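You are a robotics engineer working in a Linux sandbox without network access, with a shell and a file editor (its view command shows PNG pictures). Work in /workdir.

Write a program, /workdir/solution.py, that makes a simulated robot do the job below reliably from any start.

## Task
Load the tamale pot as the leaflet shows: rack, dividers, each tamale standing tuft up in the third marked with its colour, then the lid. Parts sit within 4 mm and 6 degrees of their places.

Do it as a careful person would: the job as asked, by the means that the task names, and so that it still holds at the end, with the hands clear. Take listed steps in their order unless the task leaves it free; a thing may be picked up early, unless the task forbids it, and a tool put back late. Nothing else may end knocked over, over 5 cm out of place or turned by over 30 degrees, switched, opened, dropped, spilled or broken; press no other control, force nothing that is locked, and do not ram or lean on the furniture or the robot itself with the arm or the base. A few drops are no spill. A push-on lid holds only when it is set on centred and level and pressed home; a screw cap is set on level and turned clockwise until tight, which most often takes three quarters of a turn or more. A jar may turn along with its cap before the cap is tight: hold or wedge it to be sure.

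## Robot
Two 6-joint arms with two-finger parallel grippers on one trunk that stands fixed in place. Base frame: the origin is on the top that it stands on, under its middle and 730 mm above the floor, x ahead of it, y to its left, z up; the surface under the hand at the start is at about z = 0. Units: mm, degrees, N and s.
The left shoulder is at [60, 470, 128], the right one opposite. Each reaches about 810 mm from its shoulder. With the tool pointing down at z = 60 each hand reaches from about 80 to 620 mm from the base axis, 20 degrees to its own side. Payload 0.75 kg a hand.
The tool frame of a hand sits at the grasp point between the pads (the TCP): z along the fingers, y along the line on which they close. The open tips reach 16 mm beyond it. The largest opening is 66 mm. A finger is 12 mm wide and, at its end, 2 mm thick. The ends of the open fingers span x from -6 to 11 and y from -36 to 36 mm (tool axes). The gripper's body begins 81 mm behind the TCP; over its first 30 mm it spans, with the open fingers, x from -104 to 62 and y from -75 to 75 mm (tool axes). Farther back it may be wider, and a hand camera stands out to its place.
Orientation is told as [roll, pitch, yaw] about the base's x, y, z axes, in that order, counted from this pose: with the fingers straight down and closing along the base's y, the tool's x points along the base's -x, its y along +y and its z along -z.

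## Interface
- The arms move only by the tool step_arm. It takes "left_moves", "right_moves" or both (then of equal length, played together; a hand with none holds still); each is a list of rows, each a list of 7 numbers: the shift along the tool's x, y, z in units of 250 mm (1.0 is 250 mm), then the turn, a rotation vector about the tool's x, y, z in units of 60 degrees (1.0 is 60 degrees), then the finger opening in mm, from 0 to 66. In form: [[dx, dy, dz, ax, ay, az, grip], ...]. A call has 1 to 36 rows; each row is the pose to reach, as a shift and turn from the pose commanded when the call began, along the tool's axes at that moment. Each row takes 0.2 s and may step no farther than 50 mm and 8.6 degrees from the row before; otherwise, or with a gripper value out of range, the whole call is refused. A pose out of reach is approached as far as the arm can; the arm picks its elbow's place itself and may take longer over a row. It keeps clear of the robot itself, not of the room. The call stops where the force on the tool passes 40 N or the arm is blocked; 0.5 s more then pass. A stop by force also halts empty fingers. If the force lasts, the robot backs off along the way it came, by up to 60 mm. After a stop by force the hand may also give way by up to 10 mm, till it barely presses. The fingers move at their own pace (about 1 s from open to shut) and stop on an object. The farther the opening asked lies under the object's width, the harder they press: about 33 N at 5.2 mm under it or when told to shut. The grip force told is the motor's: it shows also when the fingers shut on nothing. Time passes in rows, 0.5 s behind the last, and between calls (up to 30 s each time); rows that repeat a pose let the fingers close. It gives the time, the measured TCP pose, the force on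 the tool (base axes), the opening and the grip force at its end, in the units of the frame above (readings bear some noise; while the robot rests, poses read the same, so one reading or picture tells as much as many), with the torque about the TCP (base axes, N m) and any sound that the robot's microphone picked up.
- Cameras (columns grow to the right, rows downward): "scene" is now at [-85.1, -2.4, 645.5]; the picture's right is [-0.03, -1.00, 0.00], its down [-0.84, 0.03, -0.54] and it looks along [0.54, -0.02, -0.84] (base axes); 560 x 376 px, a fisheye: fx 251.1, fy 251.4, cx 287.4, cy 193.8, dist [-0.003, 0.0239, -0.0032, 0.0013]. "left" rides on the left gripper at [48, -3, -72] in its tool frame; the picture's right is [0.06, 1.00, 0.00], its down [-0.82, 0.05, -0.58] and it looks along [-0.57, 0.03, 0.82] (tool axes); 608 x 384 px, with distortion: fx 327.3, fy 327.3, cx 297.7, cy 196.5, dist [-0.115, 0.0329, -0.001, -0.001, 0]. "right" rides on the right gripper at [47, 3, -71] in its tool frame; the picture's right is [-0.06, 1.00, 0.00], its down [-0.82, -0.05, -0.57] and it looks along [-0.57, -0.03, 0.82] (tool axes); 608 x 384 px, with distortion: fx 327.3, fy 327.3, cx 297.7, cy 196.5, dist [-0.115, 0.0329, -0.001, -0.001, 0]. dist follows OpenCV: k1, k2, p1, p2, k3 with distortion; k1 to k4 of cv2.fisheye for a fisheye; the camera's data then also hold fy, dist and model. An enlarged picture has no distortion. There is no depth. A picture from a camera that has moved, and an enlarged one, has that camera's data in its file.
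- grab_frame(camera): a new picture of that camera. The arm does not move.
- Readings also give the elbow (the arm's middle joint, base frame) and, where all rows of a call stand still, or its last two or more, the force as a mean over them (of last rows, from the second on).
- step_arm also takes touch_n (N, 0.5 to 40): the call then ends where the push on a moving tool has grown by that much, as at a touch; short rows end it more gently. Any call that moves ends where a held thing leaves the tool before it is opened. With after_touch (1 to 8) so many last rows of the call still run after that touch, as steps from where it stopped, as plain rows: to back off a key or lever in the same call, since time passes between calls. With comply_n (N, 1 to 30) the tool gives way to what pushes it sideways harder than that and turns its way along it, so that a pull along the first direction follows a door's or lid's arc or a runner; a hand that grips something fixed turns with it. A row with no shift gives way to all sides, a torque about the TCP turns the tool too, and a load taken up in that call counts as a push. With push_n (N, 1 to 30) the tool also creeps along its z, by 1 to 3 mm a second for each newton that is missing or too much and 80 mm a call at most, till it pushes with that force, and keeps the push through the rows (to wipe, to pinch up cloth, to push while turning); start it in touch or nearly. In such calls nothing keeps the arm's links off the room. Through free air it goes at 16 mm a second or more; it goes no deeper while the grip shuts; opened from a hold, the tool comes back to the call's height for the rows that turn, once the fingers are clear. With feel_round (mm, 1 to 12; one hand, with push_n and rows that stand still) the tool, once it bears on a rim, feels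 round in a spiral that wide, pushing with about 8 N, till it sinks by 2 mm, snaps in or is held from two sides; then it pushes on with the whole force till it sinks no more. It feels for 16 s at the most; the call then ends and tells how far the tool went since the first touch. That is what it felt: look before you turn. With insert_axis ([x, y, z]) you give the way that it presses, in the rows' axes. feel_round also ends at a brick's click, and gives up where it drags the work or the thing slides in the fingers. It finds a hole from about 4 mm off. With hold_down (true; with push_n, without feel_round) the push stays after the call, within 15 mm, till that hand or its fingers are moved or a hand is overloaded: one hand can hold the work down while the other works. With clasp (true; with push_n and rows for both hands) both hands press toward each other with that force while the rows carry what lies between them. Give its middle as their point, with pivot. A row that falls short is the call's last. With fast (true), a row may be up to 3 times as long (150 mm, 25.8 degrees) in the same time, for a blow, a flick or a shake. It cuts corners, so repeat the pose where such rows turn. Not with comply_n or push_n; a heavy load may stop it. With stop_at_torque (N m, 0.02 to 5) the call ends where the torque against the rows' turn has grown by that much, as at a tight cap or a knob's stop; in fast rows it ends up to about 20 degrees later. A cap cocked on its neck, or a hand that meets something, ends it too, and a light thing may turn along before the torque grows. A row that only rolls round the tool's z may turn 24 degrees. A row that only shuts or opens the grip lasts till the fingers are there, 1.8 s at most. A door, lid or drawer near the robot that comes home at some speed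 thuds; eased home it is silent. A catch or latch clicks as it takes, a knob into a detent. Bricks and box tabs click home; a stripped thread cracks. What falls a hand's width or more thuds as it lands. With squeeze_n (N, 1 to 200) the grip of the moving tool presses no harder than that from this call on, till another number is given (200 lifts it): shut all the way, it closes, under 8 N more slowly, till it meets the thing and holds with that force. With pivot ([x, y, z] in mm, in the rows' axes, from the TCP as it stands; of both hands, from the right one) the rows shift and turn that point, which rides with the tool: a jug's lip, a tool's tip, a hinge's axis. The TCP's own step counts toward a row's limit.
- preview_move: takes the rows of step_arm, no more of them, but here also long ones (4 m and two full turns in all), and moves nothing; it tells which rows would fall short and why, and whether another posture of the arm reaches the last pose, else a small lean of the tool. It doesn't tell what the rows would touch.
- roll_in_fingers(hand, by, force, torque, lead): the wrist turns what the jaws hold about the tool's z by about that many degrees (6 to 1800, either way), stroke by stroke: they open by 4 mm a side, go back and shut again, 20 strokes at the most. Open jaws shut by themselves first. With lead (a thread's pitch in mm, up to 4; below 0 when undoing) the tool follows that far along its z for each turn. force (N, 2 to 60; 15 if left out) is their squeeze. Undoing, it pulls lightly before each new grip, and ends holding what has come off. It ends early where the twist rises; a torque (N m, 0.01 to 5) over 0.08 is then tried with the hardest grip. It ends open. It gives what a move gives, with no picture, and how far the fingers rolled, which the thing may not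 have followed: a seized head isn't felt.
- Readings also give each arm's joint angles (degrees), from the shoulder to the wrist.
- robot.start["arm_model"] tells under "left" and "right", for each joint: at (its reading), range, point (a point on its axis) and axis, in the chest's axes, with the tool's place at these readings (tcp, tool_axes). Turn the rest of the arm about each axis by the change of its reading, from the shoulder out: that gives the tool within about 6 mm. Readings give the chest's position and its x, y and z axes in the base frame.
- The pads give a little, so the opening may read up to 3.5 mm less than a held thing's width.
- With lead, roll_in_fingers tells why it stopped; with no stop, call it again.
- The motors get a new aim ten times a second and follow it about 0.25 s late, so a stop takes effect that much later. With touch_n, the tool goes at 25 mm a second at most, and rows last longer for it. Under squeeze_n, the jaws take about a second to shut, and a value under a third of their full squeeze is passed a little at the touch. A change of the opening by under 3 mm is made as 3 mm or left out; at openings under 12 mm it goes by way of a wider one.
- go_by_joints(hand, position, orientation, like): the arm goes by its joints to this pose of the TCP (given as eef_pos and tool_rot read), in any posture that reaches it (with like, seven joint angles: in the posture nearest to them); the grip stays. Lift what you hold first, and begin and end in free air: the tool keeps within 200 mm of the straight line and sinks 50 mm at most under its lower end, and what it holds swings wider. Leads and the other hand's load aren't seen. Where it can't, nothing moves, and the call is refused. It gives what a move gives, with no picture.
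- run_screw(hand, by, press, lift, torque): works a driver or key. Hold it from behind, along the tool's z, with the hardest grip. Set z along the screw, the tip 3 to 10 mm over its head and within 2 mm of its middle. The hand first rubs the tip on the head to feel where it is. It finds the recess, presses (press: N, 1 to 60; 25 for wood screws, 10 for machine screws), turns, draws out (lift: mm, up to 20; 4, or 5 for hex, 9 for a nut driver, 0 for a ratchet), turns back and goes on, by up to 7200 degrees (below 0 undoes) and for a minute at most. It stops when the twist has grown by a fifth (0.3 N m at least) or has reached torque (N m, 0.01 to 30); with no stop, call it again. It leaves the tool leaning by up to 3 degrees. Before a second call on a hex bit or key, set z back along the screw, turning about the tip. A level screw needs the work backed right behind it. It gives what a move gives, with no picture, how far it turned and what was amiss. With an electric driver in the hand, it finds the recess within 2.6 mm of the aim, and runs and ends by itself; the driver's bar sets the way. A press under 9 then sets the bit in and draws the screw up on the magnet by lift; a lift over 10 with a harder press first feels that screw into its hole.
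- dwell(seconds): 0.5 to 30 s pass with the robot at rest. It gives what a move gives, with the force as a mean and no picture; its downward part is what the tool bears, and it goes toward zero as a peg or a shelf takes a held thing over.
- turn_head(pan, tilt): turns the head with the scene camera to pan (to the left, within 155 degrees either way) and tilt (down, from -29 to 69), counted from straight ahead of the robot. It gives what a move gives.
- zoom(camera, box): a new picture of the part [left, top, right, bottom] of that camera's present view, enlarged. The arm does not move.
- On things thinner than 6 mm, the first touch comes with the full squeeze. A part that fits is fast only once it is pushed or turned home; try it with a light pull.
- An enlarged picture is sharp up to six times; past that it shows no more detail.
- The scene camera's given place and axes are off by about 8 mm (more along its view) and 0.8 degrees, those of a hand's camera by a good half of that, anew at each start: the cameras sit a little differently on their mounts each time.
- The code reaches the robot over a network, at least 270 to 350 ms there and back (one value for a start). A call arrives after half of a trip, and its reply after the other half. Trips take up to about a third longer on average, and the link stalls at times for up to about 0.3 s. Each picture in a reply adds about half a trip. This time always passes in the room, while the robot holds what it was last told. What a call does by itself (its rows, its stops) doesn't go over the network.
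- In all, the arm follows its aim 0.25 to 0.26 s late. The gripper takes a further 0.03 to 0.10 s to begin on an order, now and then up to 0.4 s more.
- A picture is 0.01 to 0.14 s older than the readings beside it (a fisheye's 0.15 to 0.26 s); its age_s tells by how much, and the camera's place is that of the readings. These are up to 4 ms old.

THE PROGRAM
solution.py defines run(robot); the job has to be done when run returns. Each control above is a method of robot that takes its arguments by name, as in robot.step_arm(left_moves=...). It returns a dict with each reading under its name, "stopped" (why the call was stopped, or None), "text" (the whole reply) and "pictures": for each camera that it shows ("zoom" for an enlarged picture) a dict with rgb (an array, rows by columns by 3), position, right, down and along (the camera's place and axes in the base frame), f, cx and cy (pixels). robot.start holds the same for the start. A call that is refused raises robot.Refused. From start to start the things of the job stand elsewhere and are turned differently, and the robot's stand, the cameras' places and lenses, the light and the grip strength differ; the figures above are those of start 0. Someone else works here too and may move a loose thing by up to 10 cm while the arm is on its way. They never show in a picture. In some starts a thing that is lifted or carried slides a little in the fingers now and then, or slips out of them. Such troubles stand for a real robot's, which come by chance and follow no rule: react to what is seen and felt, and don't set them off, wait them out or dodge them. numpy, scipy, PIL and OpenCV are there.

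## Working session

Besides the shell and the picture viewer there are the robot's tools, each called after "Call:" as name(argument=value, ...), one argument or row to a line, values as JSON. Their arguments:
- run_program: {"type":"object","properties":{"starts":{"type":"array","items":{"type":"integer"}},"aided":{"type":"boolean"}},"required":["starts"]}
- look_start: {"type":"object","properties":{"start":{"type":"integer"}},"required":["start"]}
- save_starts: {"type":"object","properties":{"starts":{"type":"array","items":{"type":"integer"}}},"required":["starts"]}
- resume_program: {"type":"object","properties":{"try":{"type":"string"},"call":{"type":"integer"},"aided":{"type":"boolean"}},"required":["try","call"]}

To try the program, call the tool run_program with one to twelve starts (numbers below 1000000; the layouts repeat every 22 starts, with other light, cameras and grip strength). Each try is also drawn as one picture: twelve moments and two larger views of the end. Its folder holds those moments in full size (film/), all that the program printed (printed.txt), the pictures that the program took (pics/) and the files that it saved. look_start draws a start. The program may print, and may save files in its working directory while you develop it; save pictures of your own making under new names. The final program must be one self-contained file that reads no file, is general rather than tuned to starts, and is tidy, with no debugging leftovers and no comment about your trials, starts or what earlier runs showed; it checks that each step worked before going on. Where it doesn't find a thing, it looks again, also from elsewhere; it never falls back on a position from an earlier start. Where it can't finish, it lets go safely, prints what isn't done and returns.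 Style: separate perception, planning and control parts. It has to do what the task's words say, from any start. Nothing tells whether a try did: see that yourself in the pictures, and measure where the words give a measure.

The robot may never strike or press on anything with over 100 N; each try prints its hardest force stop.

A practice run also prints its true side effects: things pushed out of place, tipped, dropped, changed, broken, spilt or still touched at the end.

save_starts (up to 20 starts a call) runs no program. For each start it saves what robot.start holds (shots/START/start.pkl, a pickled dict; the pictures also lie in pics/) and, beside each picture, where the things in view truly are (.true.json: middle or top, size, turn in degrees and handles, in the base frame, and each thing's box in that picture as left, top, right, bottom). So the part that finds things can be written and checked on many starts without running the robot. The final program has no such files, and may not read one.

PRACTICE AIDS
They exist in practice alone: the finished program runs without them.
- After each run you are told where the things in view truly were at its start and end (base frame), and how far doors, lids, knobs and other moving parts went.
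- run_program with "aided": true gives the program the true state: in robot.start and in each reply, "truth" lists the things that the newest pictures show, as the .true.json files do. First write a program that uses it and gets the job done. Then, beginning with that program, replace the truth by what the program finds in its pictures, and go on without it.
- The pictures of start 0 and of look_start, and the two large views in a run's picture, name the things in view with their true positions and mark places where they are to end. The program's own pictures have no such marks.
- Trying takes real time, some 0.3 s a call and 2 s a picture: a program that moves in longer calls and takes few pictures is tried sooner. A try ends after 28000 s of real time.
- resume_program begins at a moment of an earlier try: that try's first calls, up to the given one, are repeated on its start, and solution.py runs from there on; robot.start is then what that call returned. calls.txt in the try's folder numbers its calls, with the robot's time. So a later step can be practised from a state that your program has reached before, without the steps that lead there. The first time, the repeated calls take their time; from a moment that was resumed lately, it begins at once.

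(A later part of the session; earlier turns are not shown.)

```bash
cd /workdir && cat src/40_shapes.py src/45_plan.py
```

```text
# ======================================================================================
# Planning: the shapes of the station, the parts and the arms
# ======================================================================================

def balls(middles, radius):
    return np.column_stack([middles, np.broadcast_to(radius, len(middles))])


def finger_edges(opening, depths):
    """Points on the long edges of both fingers in the tool frame, as [finger, edge, depth]."""
    half = np.interp(depths, [-62, -50, FINGERTIP], [20, 28, 5.75])
    middle = np.interp(depths, [-50, FINGERTIP], [0, 1.75])
    thickness = np.clip(1.5 + 0.43 * (15 - depths), 1.5, 29)
    return np.array([[np.column_stack([middle + edge * half, side * (opening / 2 + face * thickness), depths])
                      for edge, face in itertools.product((-1, 1), (0, 1))] for side in (-1, 1)])


def finger_balls(opening):
    edges = finger_edges(opening, np.r_[FINGERTIP:-28:-3.0, -31:-76:-8.0])
    return balls(np.concatenate([edges[:, 1::2].reshape(-1, 3), edges[:, ::2, ::2].reshape(-1, 3)]), 0)


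GRIPPER_BALLS = np.concatenate([
    balls(grid([-8, 8], np.linspace(-63, 63, 9), [-88]), 15),          # the rail of the fingers
    balls([(49, 0, -84), (34, 0, -100)], 14),                          # the camera
    balls(grid([-98, -75], [-9, 9], [-122, -112]), 22),                # the bracket opposite
    balls([(-45, 0, -115), (-12, 0, -122)], (22, 32)),
    balls(grid([0], [0], [-150, -175, -200]), 38)])                    # the wrist


def keep_outs(chain):
    """The room round an arm's foot and round the pole's foot into which the robot lets no hand go."""
    return [Solid(shift(chain.read_shoulder * [1, 1, 0]), 0, 86, outer=113), Solid(np.eye(4), 0, 52, outer=56)]


def forearm_balls(chain, joints):
    elbow, wrist, _ = chain.links(joints)
    return wrist[..., None, :] + np.linspace(0, 0.8, 6)[:, None] * (elbow - wrist)[..., None, :], np.full(6, 36.0)


def arm_clearance(solids, chain, joints, opening, load=None):
    """How far the forearm, the gripper and the spheres of a load in the tool frame stay from the solids."""
    tool, as_read, hand = chain.pose(joints), chain.as_read(joints), [GRIPPER_BALLS, finger_balls(opening)]
    checks = [(solids, tool, group) for group in hand + [load] * (load is not None)]
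    checks += [(keep_outs(chain), as_read, group) for group in hand]
    gaps = [clearance(others, apply(poses, group[:, :3]), group[:, 3]) for others, poses, group in checks]
    return np.min([*gaps, clearance(solids, *forearm_balls(chain, joints))], 0)


def robot_solids(shoulders):
    """The table, the camera's pole and the feet of the arms."""
    solids = [Solid(np.eye(4), -100, 0, (2000, 2000)), Solid(np.eye(4), 0, 25, outer=50), Solid(np.eye(4), 0, 700, outer=35)]
    for x, y, _ in shoulders:
        solids += [Solid(shift(x, y, 0), 0, high, outer=radius) for high, radius in ((10, 105), (50, 76), (170, 58))]
        solids.append(Solid(shift(x - 130, y, 0), 0, 75, (80, 50)))
    return solids


def station_solids(board, pot):
    """The board, the leaflet that leans behind it, the work place next door, and the pot with its handles and rails."""
    leaflet = board @ shift(BOARD_SIZE[0] / 2 + 3, 0, 0) @ turn("y", 19) @ shift(60, 0, 0)
    return [Solid(board, 0, BOARD_TOP, tuple(np.array(BOARD_SIZE) / 2)), Solid(leaflet, 0, 290, (60, 220)),
            Solid(shift(300, TABLE[1][1] + 440, 0), 0, 280, (500, 400)),
            Solid(pot, 0, POT_HEIGHT, outer=POT_OUTER, inner=POT_INNER), Solid(pot, 0, POT_FLOOR, outer=POT_OUTER),
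            *(Solid(pot @ shift(0, side * 107, 0), 95, 125, (32, 15)) for side in (-1, 1)),
            *(Solid(pot @ upright(polar(87.0, third), third), 0, RAIL_HEIGHT, (3, 5)) for third in THIRDS)]


def stand_solid(pose):
    """The stand of a divider."""
    return Solid(pose, 0, STAND_HEIGHT, (37, 12))


def holds(places, headings, leans):
    """Tool poses whose fingertips pinch at the given places of a part."""
    heading, lean = grid(headings, leans).T
    return (shift(places)[:, None] @ pointing(heading, lean) @ shift(-1, 0, -PINCH)).reshape(-1, 4, 4)


def disc_balls(radius, low, high):
    half = (high - low) / 2
    return balls(np.concatenate([polar(r, np.arange(0, 360, 10), low + half) for r in (radius - half, radius / 2)]), half)


@dataclass
class Shape:
    """What planning knows of a kind of part, in the part's own frame."""
    solids: list        # each as the arguments of a Solid after its pose
    balls: np.ndarray
    alike: np.ndarray   # turns that leave the part looking the same
    grasps: np.ndarray
    width: float        # where it is grasped
    squeeze: float
    slope: float = 0.12    # how much more than needed the line between the fingers may slope


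ANY_TURN = turn("z", np.arange(0, 360, 10))
TAMALE_SOLIDS = [(0, 62, None, TAMALE_RADIUS), (62, 72, None, 16), (72, TAMALE_HEIGHT, None, 11.7)]
TAMALE_BALLS = np.concatenate([balls(grid([0], [0], [20, 35, 50, 64, 88]), (19.5, 19.5, 19.5, 16, 12)),
                               balls(polar(12.0, np.arange(0, 360, 45), 5), 5)])
SHAPES = {
    "rack": Shape([(0, RACK_DECK - 2, None, RACK_RADIUS), (0, RACK_HEIGHT, None, HUB_RADIUS)],
                  disc_balls(RACK_RADIUS, 0, RACK_DECK), turn("z", THIRDS),
                  holds([(0, 0, RACK_HEIGHT - 14)], np.arange(0, 120, 10), np.arange(5, 36, 5)), 2 * HUB_RADIUS, 30),
    "divider": Shape([(0, DIVIDER_HEIGHT, (DIVIDER_LENGTH / 2, DIVIDER_THICKNESS / 2))],
                     balls(grid(np.linspace(-0.5, 0.5, 7) * DIVIDER_LENGTH, [0], np.linspace(0, DIVIDER_HEIGHT, 8)), 1),
                     turn("z", [0, 180]), holds(grid([-12, 0, 12], [0], [DIVIDER_HEIGHT - 14]), [0], np.arange(-40, 41, 5)),
                     DIVIDER_THICKNESS, 30),
    "tamale": Shape(TAMALE_SOLIDS, TAMALE_BALLS, ANY_TURN, holds([(0, 0, 90)], [0], np.arange(-10, 36, 5)), 21, 6),
    "lid": Shape([(0, 14, None, LID_RADIUS), (0, 22, None, 50), (0, LID_HEIGHT, None, KNOB_RADIUS)],
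                 disc_balls(LID_RADIUS, 0, 16), ANY_TURN,
                 holds([(0, 0, KNOB_LOW + 5)], [0], np.arange(0, 36, 5)), 2 * KNOB_RADIUS, 30)}
# A lying tamale is lifted by its body, or pulled along by its tuft.
BY_THE_BODY = replace(SHAPES["tamale"], width=2 * TAMALE_RADIUS, slope=0.4,
                      grasps=holds([(0, 0, 44)], [0], np.r_[-125:-39:5, 40:126:5]) @ shift(0, 0, 3))
BY_THE_TUFT = replace(SHAPES["tamale"], slope=0.6, grasps=holds([(0, 0, 90)], [0], np.r_[-130:-49:10, 50:131:10]))


@dataclass(eq=False)
class Part:
    kind: str
    pose: np.ndarray
    colour: str = None

    @property
    def name(self):
        return f"{self.colour} {self.kind}" if self.colour else self.kind

    @property
    def lies(self):
        return self.kind == "tamale" and tilt_of(self.pose) > 45

    @property
    def shape(self):
        return BY_THE_BODY if self.lies else SHAPES[self.kind]

    @property
    def middle(self):
        return self.shape.solids[-1][1] / 2 * UP

    @property
    def solids(self):
        return [Solid(self.pose, *size) for size in self.shape.solids]


@dataclass(eq=False)
class Seat:
    """A place in the pot's frame, what belongs there, and the part that is there."""
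    kind: str
    pose: np.ndarray
    colour: str = None
    after: tuple = ()    # the seats to be filled before this one
    part: Part = None
    visits: int = 0

    name = Part.name


def leaflet_seats(thirds):
    """The places of the leaflet's steps. In each third the tamale next to the hub comes last."""
    deck = POT_FLOOR + RACK_DECK
    seats = [Seat("rack", shift(0, 0, POT_FLOOR))]
    seats += [Seat("divider", upright(polar(DIVIDER_SEAT, third, deck), third), after=tuple(seats)) for third in THIRDS]
    frame = tuple(seats)
    for colour in COLOURS:
        *outer, inner = (shift(polar(radius, thirds[colour] + angle, deck)) for radius, angle in TAMALE_SEATS)
        seats += [Seat("tamale", pose, colour, frame) for pose in outer]
        seats.append(Seat("tamale", inner, colour, frame + tuple(seats[-2:])))
    return seats + [Seat("lid", shift(0, 0, POT_HEIGHT - LID_SKIRT), after=tuple(seats))]


def off_seat(part, place):
    """How many millimetres and degrees a part is off its place."""
    error, period = inv(place) @ part.pose, 360 / len(part.shape.alike)
    return norm(apply(error, part.middle) - part.middle), max(tilt_of(error), abs(wrap(yaw_of(error), period)) * (period > 10))


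@dataclass
class World:
    """All that is known of the work place."""
    fixed: list
    pot: np.ndarray = None
    thirds: dict = None
    board: np.ndarray = None
    stands: list = field(default_factory=list)
    loose: list = field(default_factory=list)
    seats: list = field(default_factory=list)
    failed: list = field(default_factory=list)    # tool poses at which a grasp came to nothing

    @property
    def parts(self):
        return self.loose + [seat.part for seat in self.seats if seat.part]

    @property
    def open_seats(self):
        return [seat for seat in self.seats if not seat.part and all(other.part for other in seat.after)]

    def solids(self, without=None):
        station = [] if self.board is None else station_solids(self.board, self.pot)
        return (self.fixed + station + list(map(stand_solid, self.stands))
                + [solid for part in self.parts if part is not without for solid in part.solids])

    def in_pot(self, pose):
        return norm(place_of(inv(self.pot) @ pose)[..., :2]) < POT_OUTER

    def missing(self, name):
        """How many parts of a name are neither in their seats nor known to be elsewhere."""
        return sum(seat.name == name for seat in self.seats) - sum(part.name == name for part in self.parts)

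    def move_pot(self, pose):
        for part in self.parts:
            if self.in_pot(part.pose):
                part.pose = pose @ inv(self.pot) @ part.pose
        self.pot = pose
# ======================================================================================
# Planning: grasps and ways
# ======================================================================================

STAND_OFF = 70.0     # from this far back along the fingers the hand comes in, and there it goes back to
WIDE, NARROW, SNUG = 24.0, 14.0, 9.0    # how much wider than a part the fingers open, by the room there is
EASY, FAIR = 6.5, 10.0    # a transfer that costs less ends the search for one of its kind, or of any kind


def raised(poses, height):
    return shift(0, 0, height) @ poses


def backed(poses, distance):
    return poses @ shift(0, 0, -np.asarray(distance, float))


def hover_height(world, pose):
    """How far above a resting pose a part hangs clear of the pot's rim or of the table."""
    rim = place_of(world.pot)[2] + POT_HEIGHT
    return np.where(world.in_pot(pose), np.maximum(rim + 10 - place_of(pose)[..., 2], 25), 35.0)


def strain(solids, chain, tools, rise, opening):
    """How hard it is for an arm to come to each tool pose and to leave it; infinite if it cannot."""
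    ways = np.stack([tools, raised(tools, 0.12 * rise), raised(tools, 0.3 * rise), raised(tools, rise),
                     backed(tools, 0.3 * STAND_OFF), backed(tools, STAND_OFF)], 1)
    joints = chain.joints(ways)
    slack = chain.slack(joints).min(1)
    able = (slack > 0) & (np.ptp(joints, axis=1).max(-1) < 70)
    costs = np.full(len(tools), np.inf)
    if able.any():
        gap = arm_clearance(solids, chain, joints[able].reshape(-1, 6), opening).reshape(able.sum(), -1).min(1)
        twist = ((joints[able, 0][:, [3, 5]] / [100, 140]) ** 2).sum(-1)
        costs[able] = np.where(gap > -1.5, 25 / (np.maximum(gap, -1.5) + 4) + 4 / (slack[able] + 2) + twist, np.inf)
    return costs


def easiest(solids, world, chain, poses, grasps, opening, slope):
    """For each grasp, the least strain with the part in any of the poses, and which pose that is."""
    tools = poses[:, None] @ grasps
    slopes = np.abs(tools[..., 2, 1])
    level = slopes < slopes.min() + slope
    rise = np.broadcast_to(hover_height(world, poses)[:, None], level.shape)
    costs = np.full(level.shape, np.inf)
    costs[level] = strain(solids, chain, tools[level], rise[level], opening) + 4 * (slopes[level] - slopes.min())
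    for failed in world.failed:
        near, alike = norm(place_of(tools - failed)) < 20, norm((tools - failed)[..., :3, 2]) < 0.2
        costs += near * (2 + 18 * alike)
    return costs.min(0), costs.argmin(0)


@dataclass
class Transfer:
    """One arm takes a part at `source` with a grasp and sets it down at `target`."""
    cost: float
    hand: str
    part: Part
    shape: Shape
    opening: float
    grasp: np.ndarray
    source: np.ndarray
    target: np.ndarray
    seat: Seat = None


def plan_transfer(world, chains, part, shape, targets, spare):
    """The easiest way to bring a part to one of the target poses, or None."""
    sources, targets = part.pose @ shape.alike, (targets[:, None] @ shape.alike).reshape(-1, 4, 4)
    opening, best = shape.width + (SNUG if world.in_pot(part.pose) else spare), None
    for hand, chain in chains.items() if len(targets) else ():
        taking, source = easiest(world.solids(), world, chain, sources, shape.grasps, opening, shape.slope)
        able = np.isfinite(taking)
        if able.any():
            grasps = shape.grasps[able]
            leaving, target = easiest(world.solids(part), world, chain, targets, grasps, shape.width + SNUG, 0.12)
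            costs = taking[able] + leaving + 2 * (spare < WIDE)
            k = costs.argmin()
            if costs[k] < (best.cost if best else np.inf):
                best = Transfer(costs[k], hand, part, shape, opening, grasps[k], sources[source[able][k]], targets[target[k]])
    return best


def retarget(world, chain, plan, grasp):
    """The easiest of the alike target poses with a grasp that has changed on the way, or None."""
    targets = plan.target @ plan.shape.alike
    costs, which = easiest(world.solids(), world, chain, targets, grasp[None], plan.shape.width + SNUG, 0.12)
    return targets[which[0]] if np.isfinite(costs[0]) else None


def roomiest(world, chains, part, places, most):
    """Of places for the middle of a part, a few that have room round them and are easy to reach."""
    solids = [solid for solid in world.solids(part) if solid.bounds[1][2] > BOARD_TOP + 1]
    solids += [solid for chain in chains.values() for solid in keep_outs(chain)]
    room = np.min([solid.distance(places * [1, 1, 0] + 25 * UP) for solid in solids], 0)
    reach = np.min([np.abs(norm(places - chain.shoulder) - 330) for chain in chains.values()], 0)
    merit = np.minimum(room, 110) - 0.1 * reach - 0.05 * norm(places - place_of(part.pose))
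    merit[(room < 50) | world.in_pot(shift(places))] = -np.inf
    chosen = []
    while len(chosen) < most and np.isfinite(merit.max(initial=-np.inf)):
        chosen.append(places[merit.argmax()])
        merit[norm(places - chosen[-1]) < 70] = -np.inf
    return np.reshape(chosen, (-1, 3))


def free_spots(world, chains, part):
    """Level places on the board or the table where a tamale can be set down."""
    places = grid(np.arange(130, 480, 20), np.arange(-480, 481, 20), [0])
    places = places[(np.abs(beyond_board(world.board, places)) > 35) & (np.abs(places[:, 1] - part.pose[1, 3]) < 280)]
    places[:, 2] = ground(world.board, places)
    return shift(roomiest(world, chains, part, places, 5))


def pull_targets(world, chains, part):
    """Poses with more room to which a lying tamale can be pulled in a straight line."""
    middle, spheres = apply(part.pose, TAMALE_HEIGHT / 2 * UP), part.shape.balls
    steps = polar(*grid([60, 100], np.arange(0, 360, 20)).T)
    swept = apply(shift(np.linspace(0, 1, 12)[:, None, None] * steps + 6 * UP) @ part.pose, spheres[:, :3])
    gaps = clearance(world.solids(part), swept.reshape(-1, len(spheres), 3), spheres[:, 3]).reshape(12, -1)
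    ends = (middle + steps)[gaps.min(0) > min(gaps[0, 0], 3) - 1]
    ends = ends[(np.abs(ends[:, 1]) < 490) & (ends[:, 0] > 0) & (ground(world.board, ends) == ground(world.board, middle))]
    return shift(roomiest(world, chains, part, ends, 3) - middle) @ part.pose


def loadings(world, chains, parts, spare):
    """Transfers that bring one of the parts straight into its seat."""
    for part, seat in itertools.product(parts, world.open_seats):
        if part.name == seat.name and not part.lies:
            plan = plan_transfer(world, chains, part, part.shape, (world.pot @ seat.pose)[None], spare)
            if plan:
                yield replace(plan, seat=seat)


def detours(world, chains, parts, spare):
    """Transfers that stand a tamale up, lay it down handier, or pull it into the open."""
    laid = turn("z", np.arange(90, 271, 30)) @ shift(-TAMALE_HEIGHT / 2, 0, TAMALE_RADIUS) @ turn("y", 90)
    for part in parts:
        spots = free_spots(world, chains, part)
        kinds = [(part.shape, spots, 0)]
        if part.lies:
            kinds.append((BY_THE_BODY, (spots[:3, None] @ laid).reshape(-1, 4, 4), 3))
            kinds += [(BY_THE_TUFT, pull_targets(world, chains, part), 2)] * (not world.in_pot(part.pose))
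        for shape, targets, extra in kinds:
            plan = plan_transfer(world, chains, part, shape, targets, spare)
            if plan:
                yield replace(plan, cost=plan.cost + extra)


def cheapest(plans, enough):
    best = None
    for plan in plans:
        if best is None or plan.cost < best.cost:
            best = plan
        if best.cost < enough:
            break
    return best


def best_transfer(world, chains):
    """What is best moved next, or None. What has gone astray in the pot comes first."""
    kinds = {seat.kind for seat in world.open_seats}
    parts = [part for part in world.loose if world.in_pot(part.pose)] or [part for part in world.loose if part.kind in kinds]
    parts.sort(key=lambda part: (part.lies, -norm(place_of(part.pose) - place_of(world.pot)) * (part.kind == "divider")))
    tamales = [part for part in parts if part.kind == "tamale"]
    searches = (cheapest(search(world, chains, some, spare), enough)
                for search, some, enough in ((loadings, parts, EASY), (detours, tamales, FAIR)) for spare in (WIDE, NARROW))
    return cheapest(filter(None, searches), FAIR)


def straight_way(chain, first, last):
    """Joint angles that take the tool straight from one pose to another."""
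    step = to_step(inv(first) @ last)
    return chain.joints(blend(first, last, np.linspace(0, 1, 3 + int(max(norm(step[:3]) / 6, norm(step[3:]) / 2)))))


def arched_way(chain, first, last, arch, upward):
    """Joint angles between two postures, the shoulder leaning back by `arch` in the middle.

    `upward`, a direction in the tool frame, is kept from swaying on the way.
    """
    shares = np.linspace(0, 1, 4 + int(np.abs(last - first).max() / 2.5 + arch))[:, None]
    line = first + shares * (last - first)
    _, wrist, tool = chain.links(line)
    arched = chain.links(line - arch * np.sin(np.pi * shares) * [0, 1, 0, 0, 0, 0])[1]
    sway = np.zeros((len(line), 3))
    if upward is not None:
        now = tool[:, :3, :3] @ upward
        wanted = unit(now[0] + shares * (now[-1] - now[0]))
        sway = unit(np.cross(now, wanted)) * np.degrees(np.arccos(np.clip((now * wanted).sum(-1), -1, 1)))[:, None]
    return chain.joints(from_step(np.hstack([arched, sway])) @ shift(-wrist) @ tool)


def plan_way(solids, chain, joints, goal, opening, part=None, grasp=None):
    """Legs of joint angles to a tool pose: straight up, across and straight down, as far as needed."""
    load = part and balls(apply(inv(grasp), part.shape.balls[:, :3]), part.shape.balls[:, 3])
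    upward = grasp[2, :3] if part and not part.lies else None

    def gaps(way):
        able = chain.slack(way).min() > min(chain.slack(way[[0, -1]]).min(), 0) - 3 and np.abs(np.diff(way, axis=0)).max() < 15
        return arm_clearance(solids, chain, way, opening, load) if able else np.full(len(way), -np.inf)

    def columns(pose):
        found = []
        for height in (0, 30, 60, 95, 130, 170):
            way = straight_way(chain, pose, raised(pose, height))
            room = gaps(way)
            if height and (room.min() < min(room[0], 2) - 2 or not np.isfinite(room[0]) or chain.slack(way[-1]) < 0):
                break
            found.append((height, way, room[-1]))
        return found

    options = sorted(itertools.product(columns(chain.pose(joints)), columns(goal), (0, 10, 20, 35)),
                     key=lambda option: option[0][0] + option[1][0] + 5 * option[2] + 30 * bool(option[0][0]) + 30 * bool(option[1][0]))
    tried = {}
    for margin, at_ends in ((24, 18), (18, 9), (9, 5), (3, 1)):
        for index, ((up, rise, first_room), (down, fall, last_room), arch) in enumerate(options):
            if min(first_room, last_room) < at_ends:
                continue
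            if index not in tried:
                across = arched_way(chain, rise[-1], fall[-1], arch, upward)
                tried[index] = across, gaps(across)
            across, room = tried[index]
            tcp = place_of(chain.pose(across))
            needed = np.minimum(at_ends - 1 + 0.1 * np.minimum(norm(tcp - tcp[0]), norm(tcp - tcp[-1])), margin)
            if (room > needed).all():
                return [rise] * bool(up) + [across] + [fall[::-1]] * bool(down)
    return None


def next_transfer(world, chains):
    """The best transfer for which there is a way to carry the part, or None."""
    for _ in range(6):
        plan = best_transfer(world, chains)
        if plan is None or plan.shape is BY_THE_TUFT:
            return plan
        chain = chains[plan.hand]
        first, last = (raised(pose, hover_height(world, pose)) @ plan.grasp for pose in (plan.source, plan.target))
        if plan_way(world.solids(plan.part), chain, chain.joints(first), last, plan.shape.width, plan.part, plan.grasp):
            return plan
        world.failed.append(plan.source @ plan.grasp)
    return None
```

```bash
cd /workdir && cat src/60_ctrl.py src/70_rig.py src/80_scout.py
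```

```text
# ======================================================================================
# Control
# ======================================================================================

FAST, SLOW = 220.0, 70.0    # mm a second


def read_pose(readings, hand):
    angles = Rotation.from_euler("xyz", readings[f"{hand}_tool_rot"], degrees=True)
    return make_pose(angles.as_matrix() @ FINGERS_DOWN, readings[f"{hand}_eef_pos"])


class Arm:
    """Moves one arm along true joint angles, making up for reading errors, sag and friction."""

    # How far each joint's aim has to lead it. The rows: always, for each 300 mm that the elbow
    # stands out from the shoulder, and for each 300 mm that the tool stands out from the wrist.
    SAG = np.array([[0, -0.57, -0.44, 0, -0.03, 0], [0, -0.8, 0, 0, 0, 0], [0, 0, -0.29, 0, -0.22, 0]])
    FRICTION = np.array([[0.17, 0.51, 0.42, 0.19, 0.24, 0.18], [0, 0.48, 0, 0, 0, 0], [0, 0, 0, 0, 0, 0]])

    def __init__(self, robot, name, calibration):
        self.robot, self.name, self.calibration = robot, name, calibration
        self.read_chain = calibration.chains[name]
        self.note(robot.start)
        self.lose_aim()
        self.opening = self.width
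        self.part, self.grasp = None, np.eye(4)

    def note(self, readings):
        self.read = self.read_chain.joints(read_pose(readings, self.name))
        self.width, self.force = readings[f"{self.name}_grip_width"], np.array(readings[f"{self.name}_wrist_force"])

    @property
    def chain(self):
        return self.calibration.true_chain(self.name)

    @property
    def joints(self):
        return self.read + self.chain.offsets

    @property
    def pose(self):
        return self.chain.pose(self.joints)

    @property
    def held_pose(self):
        return self.pose @ inv(self.grasp)

    def leads(self, joints, ways):
        """How far the aim has to lead the joints when they turn these ways (-1, 0 or 1)."""
        elbow, wrist, tool = self.read_chain.links(joints)
        out = unit((wrist - self.read_chain.shoulder) * [1, 1, 0]) / 300
        spans = (elbow - self.read_chain.shoulder, place_of(tool) - wrist)
        levers = np.stack([np.ones(out.shape[:-1]), *((span * out).sum(-1) for span in spans)], -1)
        return levers @ self.SAG + ways * (levers @ self.FRICTION) + self.bias

    def lose_aim(self):
        """Rows count from the robot's own aim. Where that is not known, reckon it from the readings."""
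        self.bias = np.zeros(6)
        self.aim = self.read_chain.pose(self.read + self.leads(self.read, 0))

    def anchor(self):
        """Give the robot an aim outright, at the place where the arm is. The tool has to be free."""
        self.lose_aim()
        angles = Rotation.from_matrix(self.aim[:3, :3] @ FINGERS_DOWN).as_euler("xyz", degrees=True)
        with contextlib.suppress(self.robot.Refused):
            self.note(self.robot.go_by_joints(hand=self.name, position=place_of(self.aim).tolist(), orientation=angles.tolist(),
                                              like=np.insert(self.read, 2, 0.0).tolist()))

    def send(self, aims, **options):
        for first in range(0, len(aims), 36):
            some = aims[first:first + 36]
            rows = [[*step, self.opening] for step in (to_step(inv(self.aim) @ some) / np.repeat([250, 60], 3)).tolist()]
            try:
                readings = self.robot.step_arm(**{f"{self.name}_moves": rows}, **options)
            except self.robot.Refused as refusal:
                raise Trouble(f"the {self.name} arm refused a move: {refusal}") from refusal
            self.note(readings)
            self.aim = some[-1]
            if readings["stopped"] or "out of reach" in readings["text"]:
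                self.lose_aim()
                raise Trouble(f"the {self.name} arm did not get through: {readings['stopped'] or 'out of reach'}")

    def follow(self, path, speed, free=True):
        """Pass through a dense list of joint angles, at up to `speed` mm a second, easing in and out.

        A move that is `free` of any touch shows how far the leads are off.
        """
        goals, ways = [self.read], [np.zeros(6)]
        for joints in path - self.chain.offsets:
            moves = np.abs(joints - goals[-1]) > 0.06
            ways.append(np.where(moves, np.sign(joints - goals[-1]), ways[-1]))
            goals.append(np.where(moves, joints, goals[-1]))
        aims = goals + self.leads(np.array(goals), np.array(ways))
        aims[0] = self.read_chain.joints(self.aim)
        poses = self.read_chain.pose(aims)
        steps = to_step(inv(poses[:-1]) @ poses[1:])
        rows = np.max([norm(steps[:, :3]) / (0.2 * speed), norm(steps[:, 3:]) / 7.5, np.abs(np.diff(aims, axis=0)).max(1) / 9], 0)
        gone = np.concatenate([[0], np.cumsum(rows + 1e-6)])
        count = int(np.ceil(gone[-1] + 1.5)) if gone[-1] > 1 else 1
        pace = np.minimum(np.minimum(np.arange(1, count + 1), np.arange(count, 0, -1)) / 2.2, 1)
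        marks = gone[-1] * np.cumsum(pace) / pace.sum()
        self.send(self.read_chain.pose(np.column_stack([np.interp(marks, gone, column) for column in aims.T])))
        if free:
            self.bias += 0.3 * np.clip(goals[-1] - self.read, -0.5, 0.5) * np.abs(ways[-1])

    def straight(self, goal, speed, free=True):
        self.follow(straight_way(self.chain, self.pose, goal)[1:], speed, free)

    def settle(self, goal, within):
        """Bring what the hand holds, or else the tool, to a pose. A degree counts as a millimetre."""
        for _ in range(4):
            if norm(to_step(inv(goal) @ self.held_pose) * [1, 1, 0.4, 1, 1, 1]) < within:
                break
            self.straight(goal @ self.grasp, SLOW)

    def grip(self, opening, **options):
        self.opening = float(np.clip(opening, 0, 66))
        self.send(np.array([self.aim] * 2), **options)


class Eyes:
    """Takes pictures and gives them their calibrated poses."""

    def __init__(self, robot, calibration):
        self.robot, self.calibration = robot, calibration
        self.scene = None

    def placed(self, view):
        view.pose = self.calibration.camera_pose(view.camera, view.told)
        return view

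    def grab(self, camera):
        return self.placed(View(camera, self.robot.grab_frame(camera=camera)["pictures"][camera]))

    def overview(self, pan, tilt):
        self.robot.turn_head(pan=pan, tilt=tilt)
        self.scene = self.grab("scene")
        return self.scene

    def from_hand(self, arm):
        return self.without(arm, self.grab(arm.name))

    def without(self, arm, view):
        """Leave out of a view what an arm covers."""
        for finger in finger_edges(arm.width, np.linspace(FINGERTIP, -55, 13)):
            view.hide(apply(arm.pose, finger.reshape(-1, 3)))
        if view.camera == "scene":
            view.paint(view.hidden, apply(arm.pose, GRIPPER_BALLS[:, :3]), GRIPPER_BALLS[:, 3] + 3, 1)
            view.paint(view.hidden, *forearm_balls(arm.chain, arm.joints), 1)
        return view

    def zoom(self, point, span):
        """An enlarged scene picture, about `span` mm wide at a point."""
        scene, point = self.placed(self.scene), np.asarray(point, float)
        half = min(span / 2 * scene.scale(point), scene.size.min() / 2 - 1)
        middle = np.clip(scene.project(point), half, scene.size - half)
        box = np.round([*(middle - half), *(middle + half)]).astype(int).tolist()
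        return self.placed(View("scene", self.robot.zoom(camera="scene", box=box)["pictures"]["zoom"]))


class Rig:
    """The arms and the eyes, and what is known of the work place."""

    def __init__(self, robot):
        start = robot.start
        chains = {hand: Chain(start["arm_model"][hand], np.array(start["chest position"])) for hand in HANDS}
        mounts = {hand: inv(read_pose(start, hand)) @ told_pose(start["pictures"][hand]) for hand in HANDS}
        self.calibration = Calibration(chains, mounts)
        self.arms = {hand: Arm(robot, hand, self.calibration) for hand in HANDS}
        self.eyes = Eyes(robot, self.calibration)
        self.world = World(robot_solids([chain.shoulder for chain in chains.values()]))

    @property
    def chains(self):
        return {hand: arm.chain for hand, arm in self.arms.items()}

    def way(self, arm, goal):
        return plan_way(self.world.solids(), arm.chain, arm.joints, goal, max(arm.width, arm.opening), arm.part, arm.grasp)

    def travel(self, arm, goal):
        arm.anchor()
        legs = self.way(arm, goal)
        if legs is None:
            raise Trouble(f"the {arm.name} arm finds no free way")
        for leg in legs:
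            arm.follow(leg[1:], FAST)

    def park(self, but=None):
        """Bring the hands high to the sides, out of each other's way and out of the picture."""
        for hand, arm in self.arms.items():
            goal = shift(300, HANDS[hand] * 560, 340) @ pointing(HANDS[hand] * 20, 10)
            if arm is not but and norm(place_of(arm.pose - goal)) > 60:
                self.travel(arm, goal)

    def look(self, arm, point, heading, lean, spin, distance):
        """A picture of a point from a hand that stays above all things, or None where it cannot get."""
        side = HANDS[arm.name]
        tool = pointing(-side * heading, lean, -side * spin)
        goal = shift(point - apply(tool @ self.calibration.mount(arm.name), np.array([0, -0.3, 1]) * distance)) @ tool
        goal[2, 3] = max(goal[2, 3], 225)
        if arm.chain.slack(arm.chain.joints(goal)) < 0 or self.way(arm, goal) is None:
            return None
        self.park(but=arm)
        self.travel(arm, goal)
        return self.eyes.from_hand(arm)


# ======================================================================================
# The job: finding out how things stand
# ======================================================================================

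# Looks from a hand: heading, lean and spin of the tool, and the camera's distance.
MARK_LOOKS = ((60, 15, 0, 230), (60, 12, 65, 190), (60, 12, -65, 190), (85, 35, -20, 240), (35, 35, 20, 240),
              (60, 25, 0, 150), (60, 28, 100, 230), (60, 28, -100, 230))
INSIDE_LOOKS = ((60, 10, 75, 170), (60, 28, 0, 170), (60, 10, -75, 170))
TILES = grid([90, 290, 490], [-390, -130, 130, 390], [40])    # the middles of enlarged pictures of the table
# How far a part may be from where it is thought to be, along and about its own axes.
AT_REST = {"rack": [4, 4, 3, 2, 2, 2], "divider": [1.5, 3, 2, 1.5, 0.3, 1], "lid": [4, 4, 2.5, 1, 1, 0.1],
           "tamale": [4, 4, 2, 0.5, 0.5, 0.1], "lying": [2.5, 4, 4, 4, 1.5, 0.1]}
IN_HAND = {"rack": [3, 3, 3, 4, 4, 2], "divider": [4, 1.5, 4, 1.5, 4, 1], "lid": [3, 3, 3, 4, 4, 0.1],
           "tamale": [3, 3, 3, 4, 4, 0.1]}
IN_SEAT = {"rack": [3, 3, 3, 3, 3, 2], "divider": [2, 3, 3, 3, 3, 2], "lid": [3, 3, 3, 3, 3, 0.1],
           "tamale": [3, 3, 2, 3, 3, 0.1]}


class Scout:
    """Looks at the work place and keeps the knowledge of it up to date."""

    def __init__(self, rig):
        self.rig, self.world, self.eyes, self.calibration = rig, rig.world, rig.eyes, rig.calibration

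    def locate_pot(self):
        world = self.world
        orders = [dict(zip(COLOURS, (180, 60 * side, -60 * side))) for side in (1, -1)]
        for pan, tilt in ((0, 64), (0, 55), (25, 60), (-25, 60)):
            wide = self.eyes.overview(pan, tilt)
            pot, world.thirds = find_pot(wide, (330, 0), 250, np.arange(0, 360, 10), orders)
            if pot is not None:
                view = self.eyes.zoom(apply(pot, MARK_LEVEL * UP), 270)
                fit = self.sight_pot(view, pot, 30)
                if fit:
                    break
        else:
            raise Trouble("the pot is not to be seen")
        self.calibration.first_pot = upright([*place_of(fit.pose)[:2], BOARD_TOP], yaw_of(fit.pose))
        self.calibration.add(view, fit)
        world.pot = self.calibration.pot
        world.board = find_board(self.eyes.placed(wide), world.pot)
        world.seats = leaflet_seats(world.thirds)

    def sight_pot(self, view, guess, radius):
        """The pot's fit in a view whose own pose is in doubt, or None."""
        if radius:
            guess = find_pot(view, place_of(guess), radius, yaw_of(guess) + np.arange(-12, 13, 3), [self.world.thirds])[0]
        fit = None if guess is None else fit_pot([view], guess, self.world.thirds, [20, 20, 20, 5, 5, 5], 8 if radius else 5)
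        return fit if fit and fit.support > 30 else None

    def calibrate(self):
        """Look at the pot's marks with each hand from several postures. Gives the views."""
        views = []
        for arm in self.rig.arms.values():
            seen = 0
            for look in MARK_LOOKS:
                view = self.rig.look(arm, apply(self.world.pot, MARK_LEVEL * UP), *look)
                fit = view and self.sight_pot(view, self.calibration.pot, 0 if seen else 60)
                if fit:
                    seen += 1
                    self.calibration.add(view, fit)
                    views.append(view)
            if seen < 4:
                raise Trouble(f"the {arm.name} hand does not see the pot's marks")
        self.world.pot = self.calibration.pot
        return views

    def track_pot(self, search=False):
        """Follow the pot if it has shifted, or with `search` if it stands elsewhere. Gives the view used."""
        world = self.world
        guess = world.pot
        if search:
            yaws = yaw_of(world.pot) + np.arange(-45, 46, 3)
            found = find_pot(self.eyes.zoom(apply(guess, MARK_LEVEL * UP), 460), place_of(guess), 130, yaws, [world.thirds])[0]
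            guess = guess if found is None else found
        view = self.eyes.zoom(apply(guess, MARK_LEVEL * UP), 270)
        view.screens = [solid for part in world.parts if part.kind == "lid" for solid in part.solids]
        fit = fit_pot([view], guess, world.thirds, [3, 3, 0.05, 0.01, 0.01, 2], 5)
        if fit.support > 25:
            world.move_pot(fit.pose)
        elif not search:
            return self.track_pot(search=True)
        return view

    # ---- outside the pot

    def survey(self, hand_views=()):
        """Find the parts that are not in the pot."""
        world = self.world
        self.rig.park()
        world.board = find_board(self.eyes.placed(self.eyes.scene), self.calibration.pot)
        world.loose = [part for part in world.loose if world.in_pot(part.pose)]
        tiles = [self.eyes.zoom(middle, 380) for middle in TILES]
        self.find_rack(tiles)
        self.find_lid(tiles)
        self.find_dividers(tiles)
        self.find_tamales(tiles)
        self.find_tamales(tiles + [self.eyes.placed(view) for view in hand_views])
        for hand, point in (("right", apply(shift(place_of(world.pot)), [140, -50, 40])), ("left", apply(shift(place_of(world.pot)), [140, 50, 40]))):
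            if any(world.missing(f"{colour} tamale") for colour in COLOURS):
                views = [self.rig.look(self.rig.arms[hand], point, heading, 25, spin, 260) for heading, spin in ((35, 0), (60, 50))]
                self.find_tamales(tiles + list(filter(None, views)))

    def confirm(self, kind, guess, spread, screens=()):
        """Enlarge the place of a likely part, and note the part if it is there."""
        part = Part(kind, guess)
        view = self.eyes.zoom(apply(guess, part.middle), 250)
        part.pose = fit_part([view], part, [guess], spread, 5, self.world.solids() + list(screens))
        if part.pose is not None and not self.world.in_pot(part.pose):
            self.world.loose.append(part)
            return True
        return False

    def find_rack(self, tiles):
        if self.world.missing("rack"):
            found = [find_rack(view, shift(*middle[:2], 6), 170, np.arange(0, 120, 4)) for view, middle in zip(tiles, TILES)]
            any(self.confirm("rack", pose, [6, 6, 5, 5, 5, 3]) for pose in ranked(found, 0.05)[:3])

    def find_lid(self, tiles):
        if self.world.missing("lid"):
            found = [find_lid(view, shift(*middle[:2], BOARD_TOP), 170) for view, middle in zip(tiles, TILES)]
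            any(self.confirm("lid", pose, [8, 8, 3, 3, 3, 0.1]) for pose in ranked(found, 0.6)[:3])

    def find_dividers(self, tiles):
        world = self.world
        if world.missing("divider"):
            found = [entry for view, middle in zip(tiles, TILES) for entry in find_dividers(view, world.board, middle, 145)]
            for pose in ranked(found, 0.7):
                new = all(norm(place_of(pose - part.pose)) > 40 for part in world.loose) and not world.in_pot(pose)
                if new and world.missing("divider") and self.confirm("divider", pose, [4, 4, 0.3, 2, 0.3, 1], [stand_solid(pose)]):
                    world.stands = [stand for stand in world.stands if norm(place_of(stand - pose)) > 30] + [world.loose[-1].pose]

    def find_tamales(self, views):
        world = self.world
        for colour in COLOURS:
            if world.missing(f"{colour} tamale"):
                known = [part.pose for part in world.parts if part.colour == colour]
                found = find_tamales(views, colour, world.pot, world.board, known, world.missing(f"{colour} tamale"))
                world.loose += [Part("tamale", pose, colour) for pose in found]

    # ---- inside the pot

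    def inspect(self):
        """See what is in the pot and whether it sits right. What does not is counted as loose."""
        world = self.world
        self.rig.park()
        world.loose = [part for part in world.loose if not world.in_pot(part.pose)]
        due = [seat for seat in world.seats if seat.part or seat in world.open_seats and seat.visits]
        scene = self.track_pot(search=True)
        if not due or due[-1].kind == "lid" and self.examine(due.pop(), [scene]):
            return
        looks = [self.rig.look(self.rig.arms["right"], apply(world.pot, 110 * UP), *look) for look in INSIDE_LOOKS]
        for seat in due[len(due) > 1:]:
            self.examine(seat, [scene, *filter(None, looks)])

    def examine(self, seat, views):
        """Note whether a part is in its seat or askew near it. Gives whether it was seen at all."""
        world, place = self.world, self.world.pot @ seat.pose
        part, seat.part = Part(seat.kind, place, seat.colour), None
        part.pose = fit_part(views, part, near_seat(views[0], seat.kind, place), IN_SEAT[seat.kind], 6, world.solids())
        if part.pose is None:
            return False
        distance, angle = off_seat(part, place)
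        if distance < (4 if seat.visits < 2 else 6) and angle < 6:
            seat.part = part
        else:
            world.loose.append(part)
        return True
```

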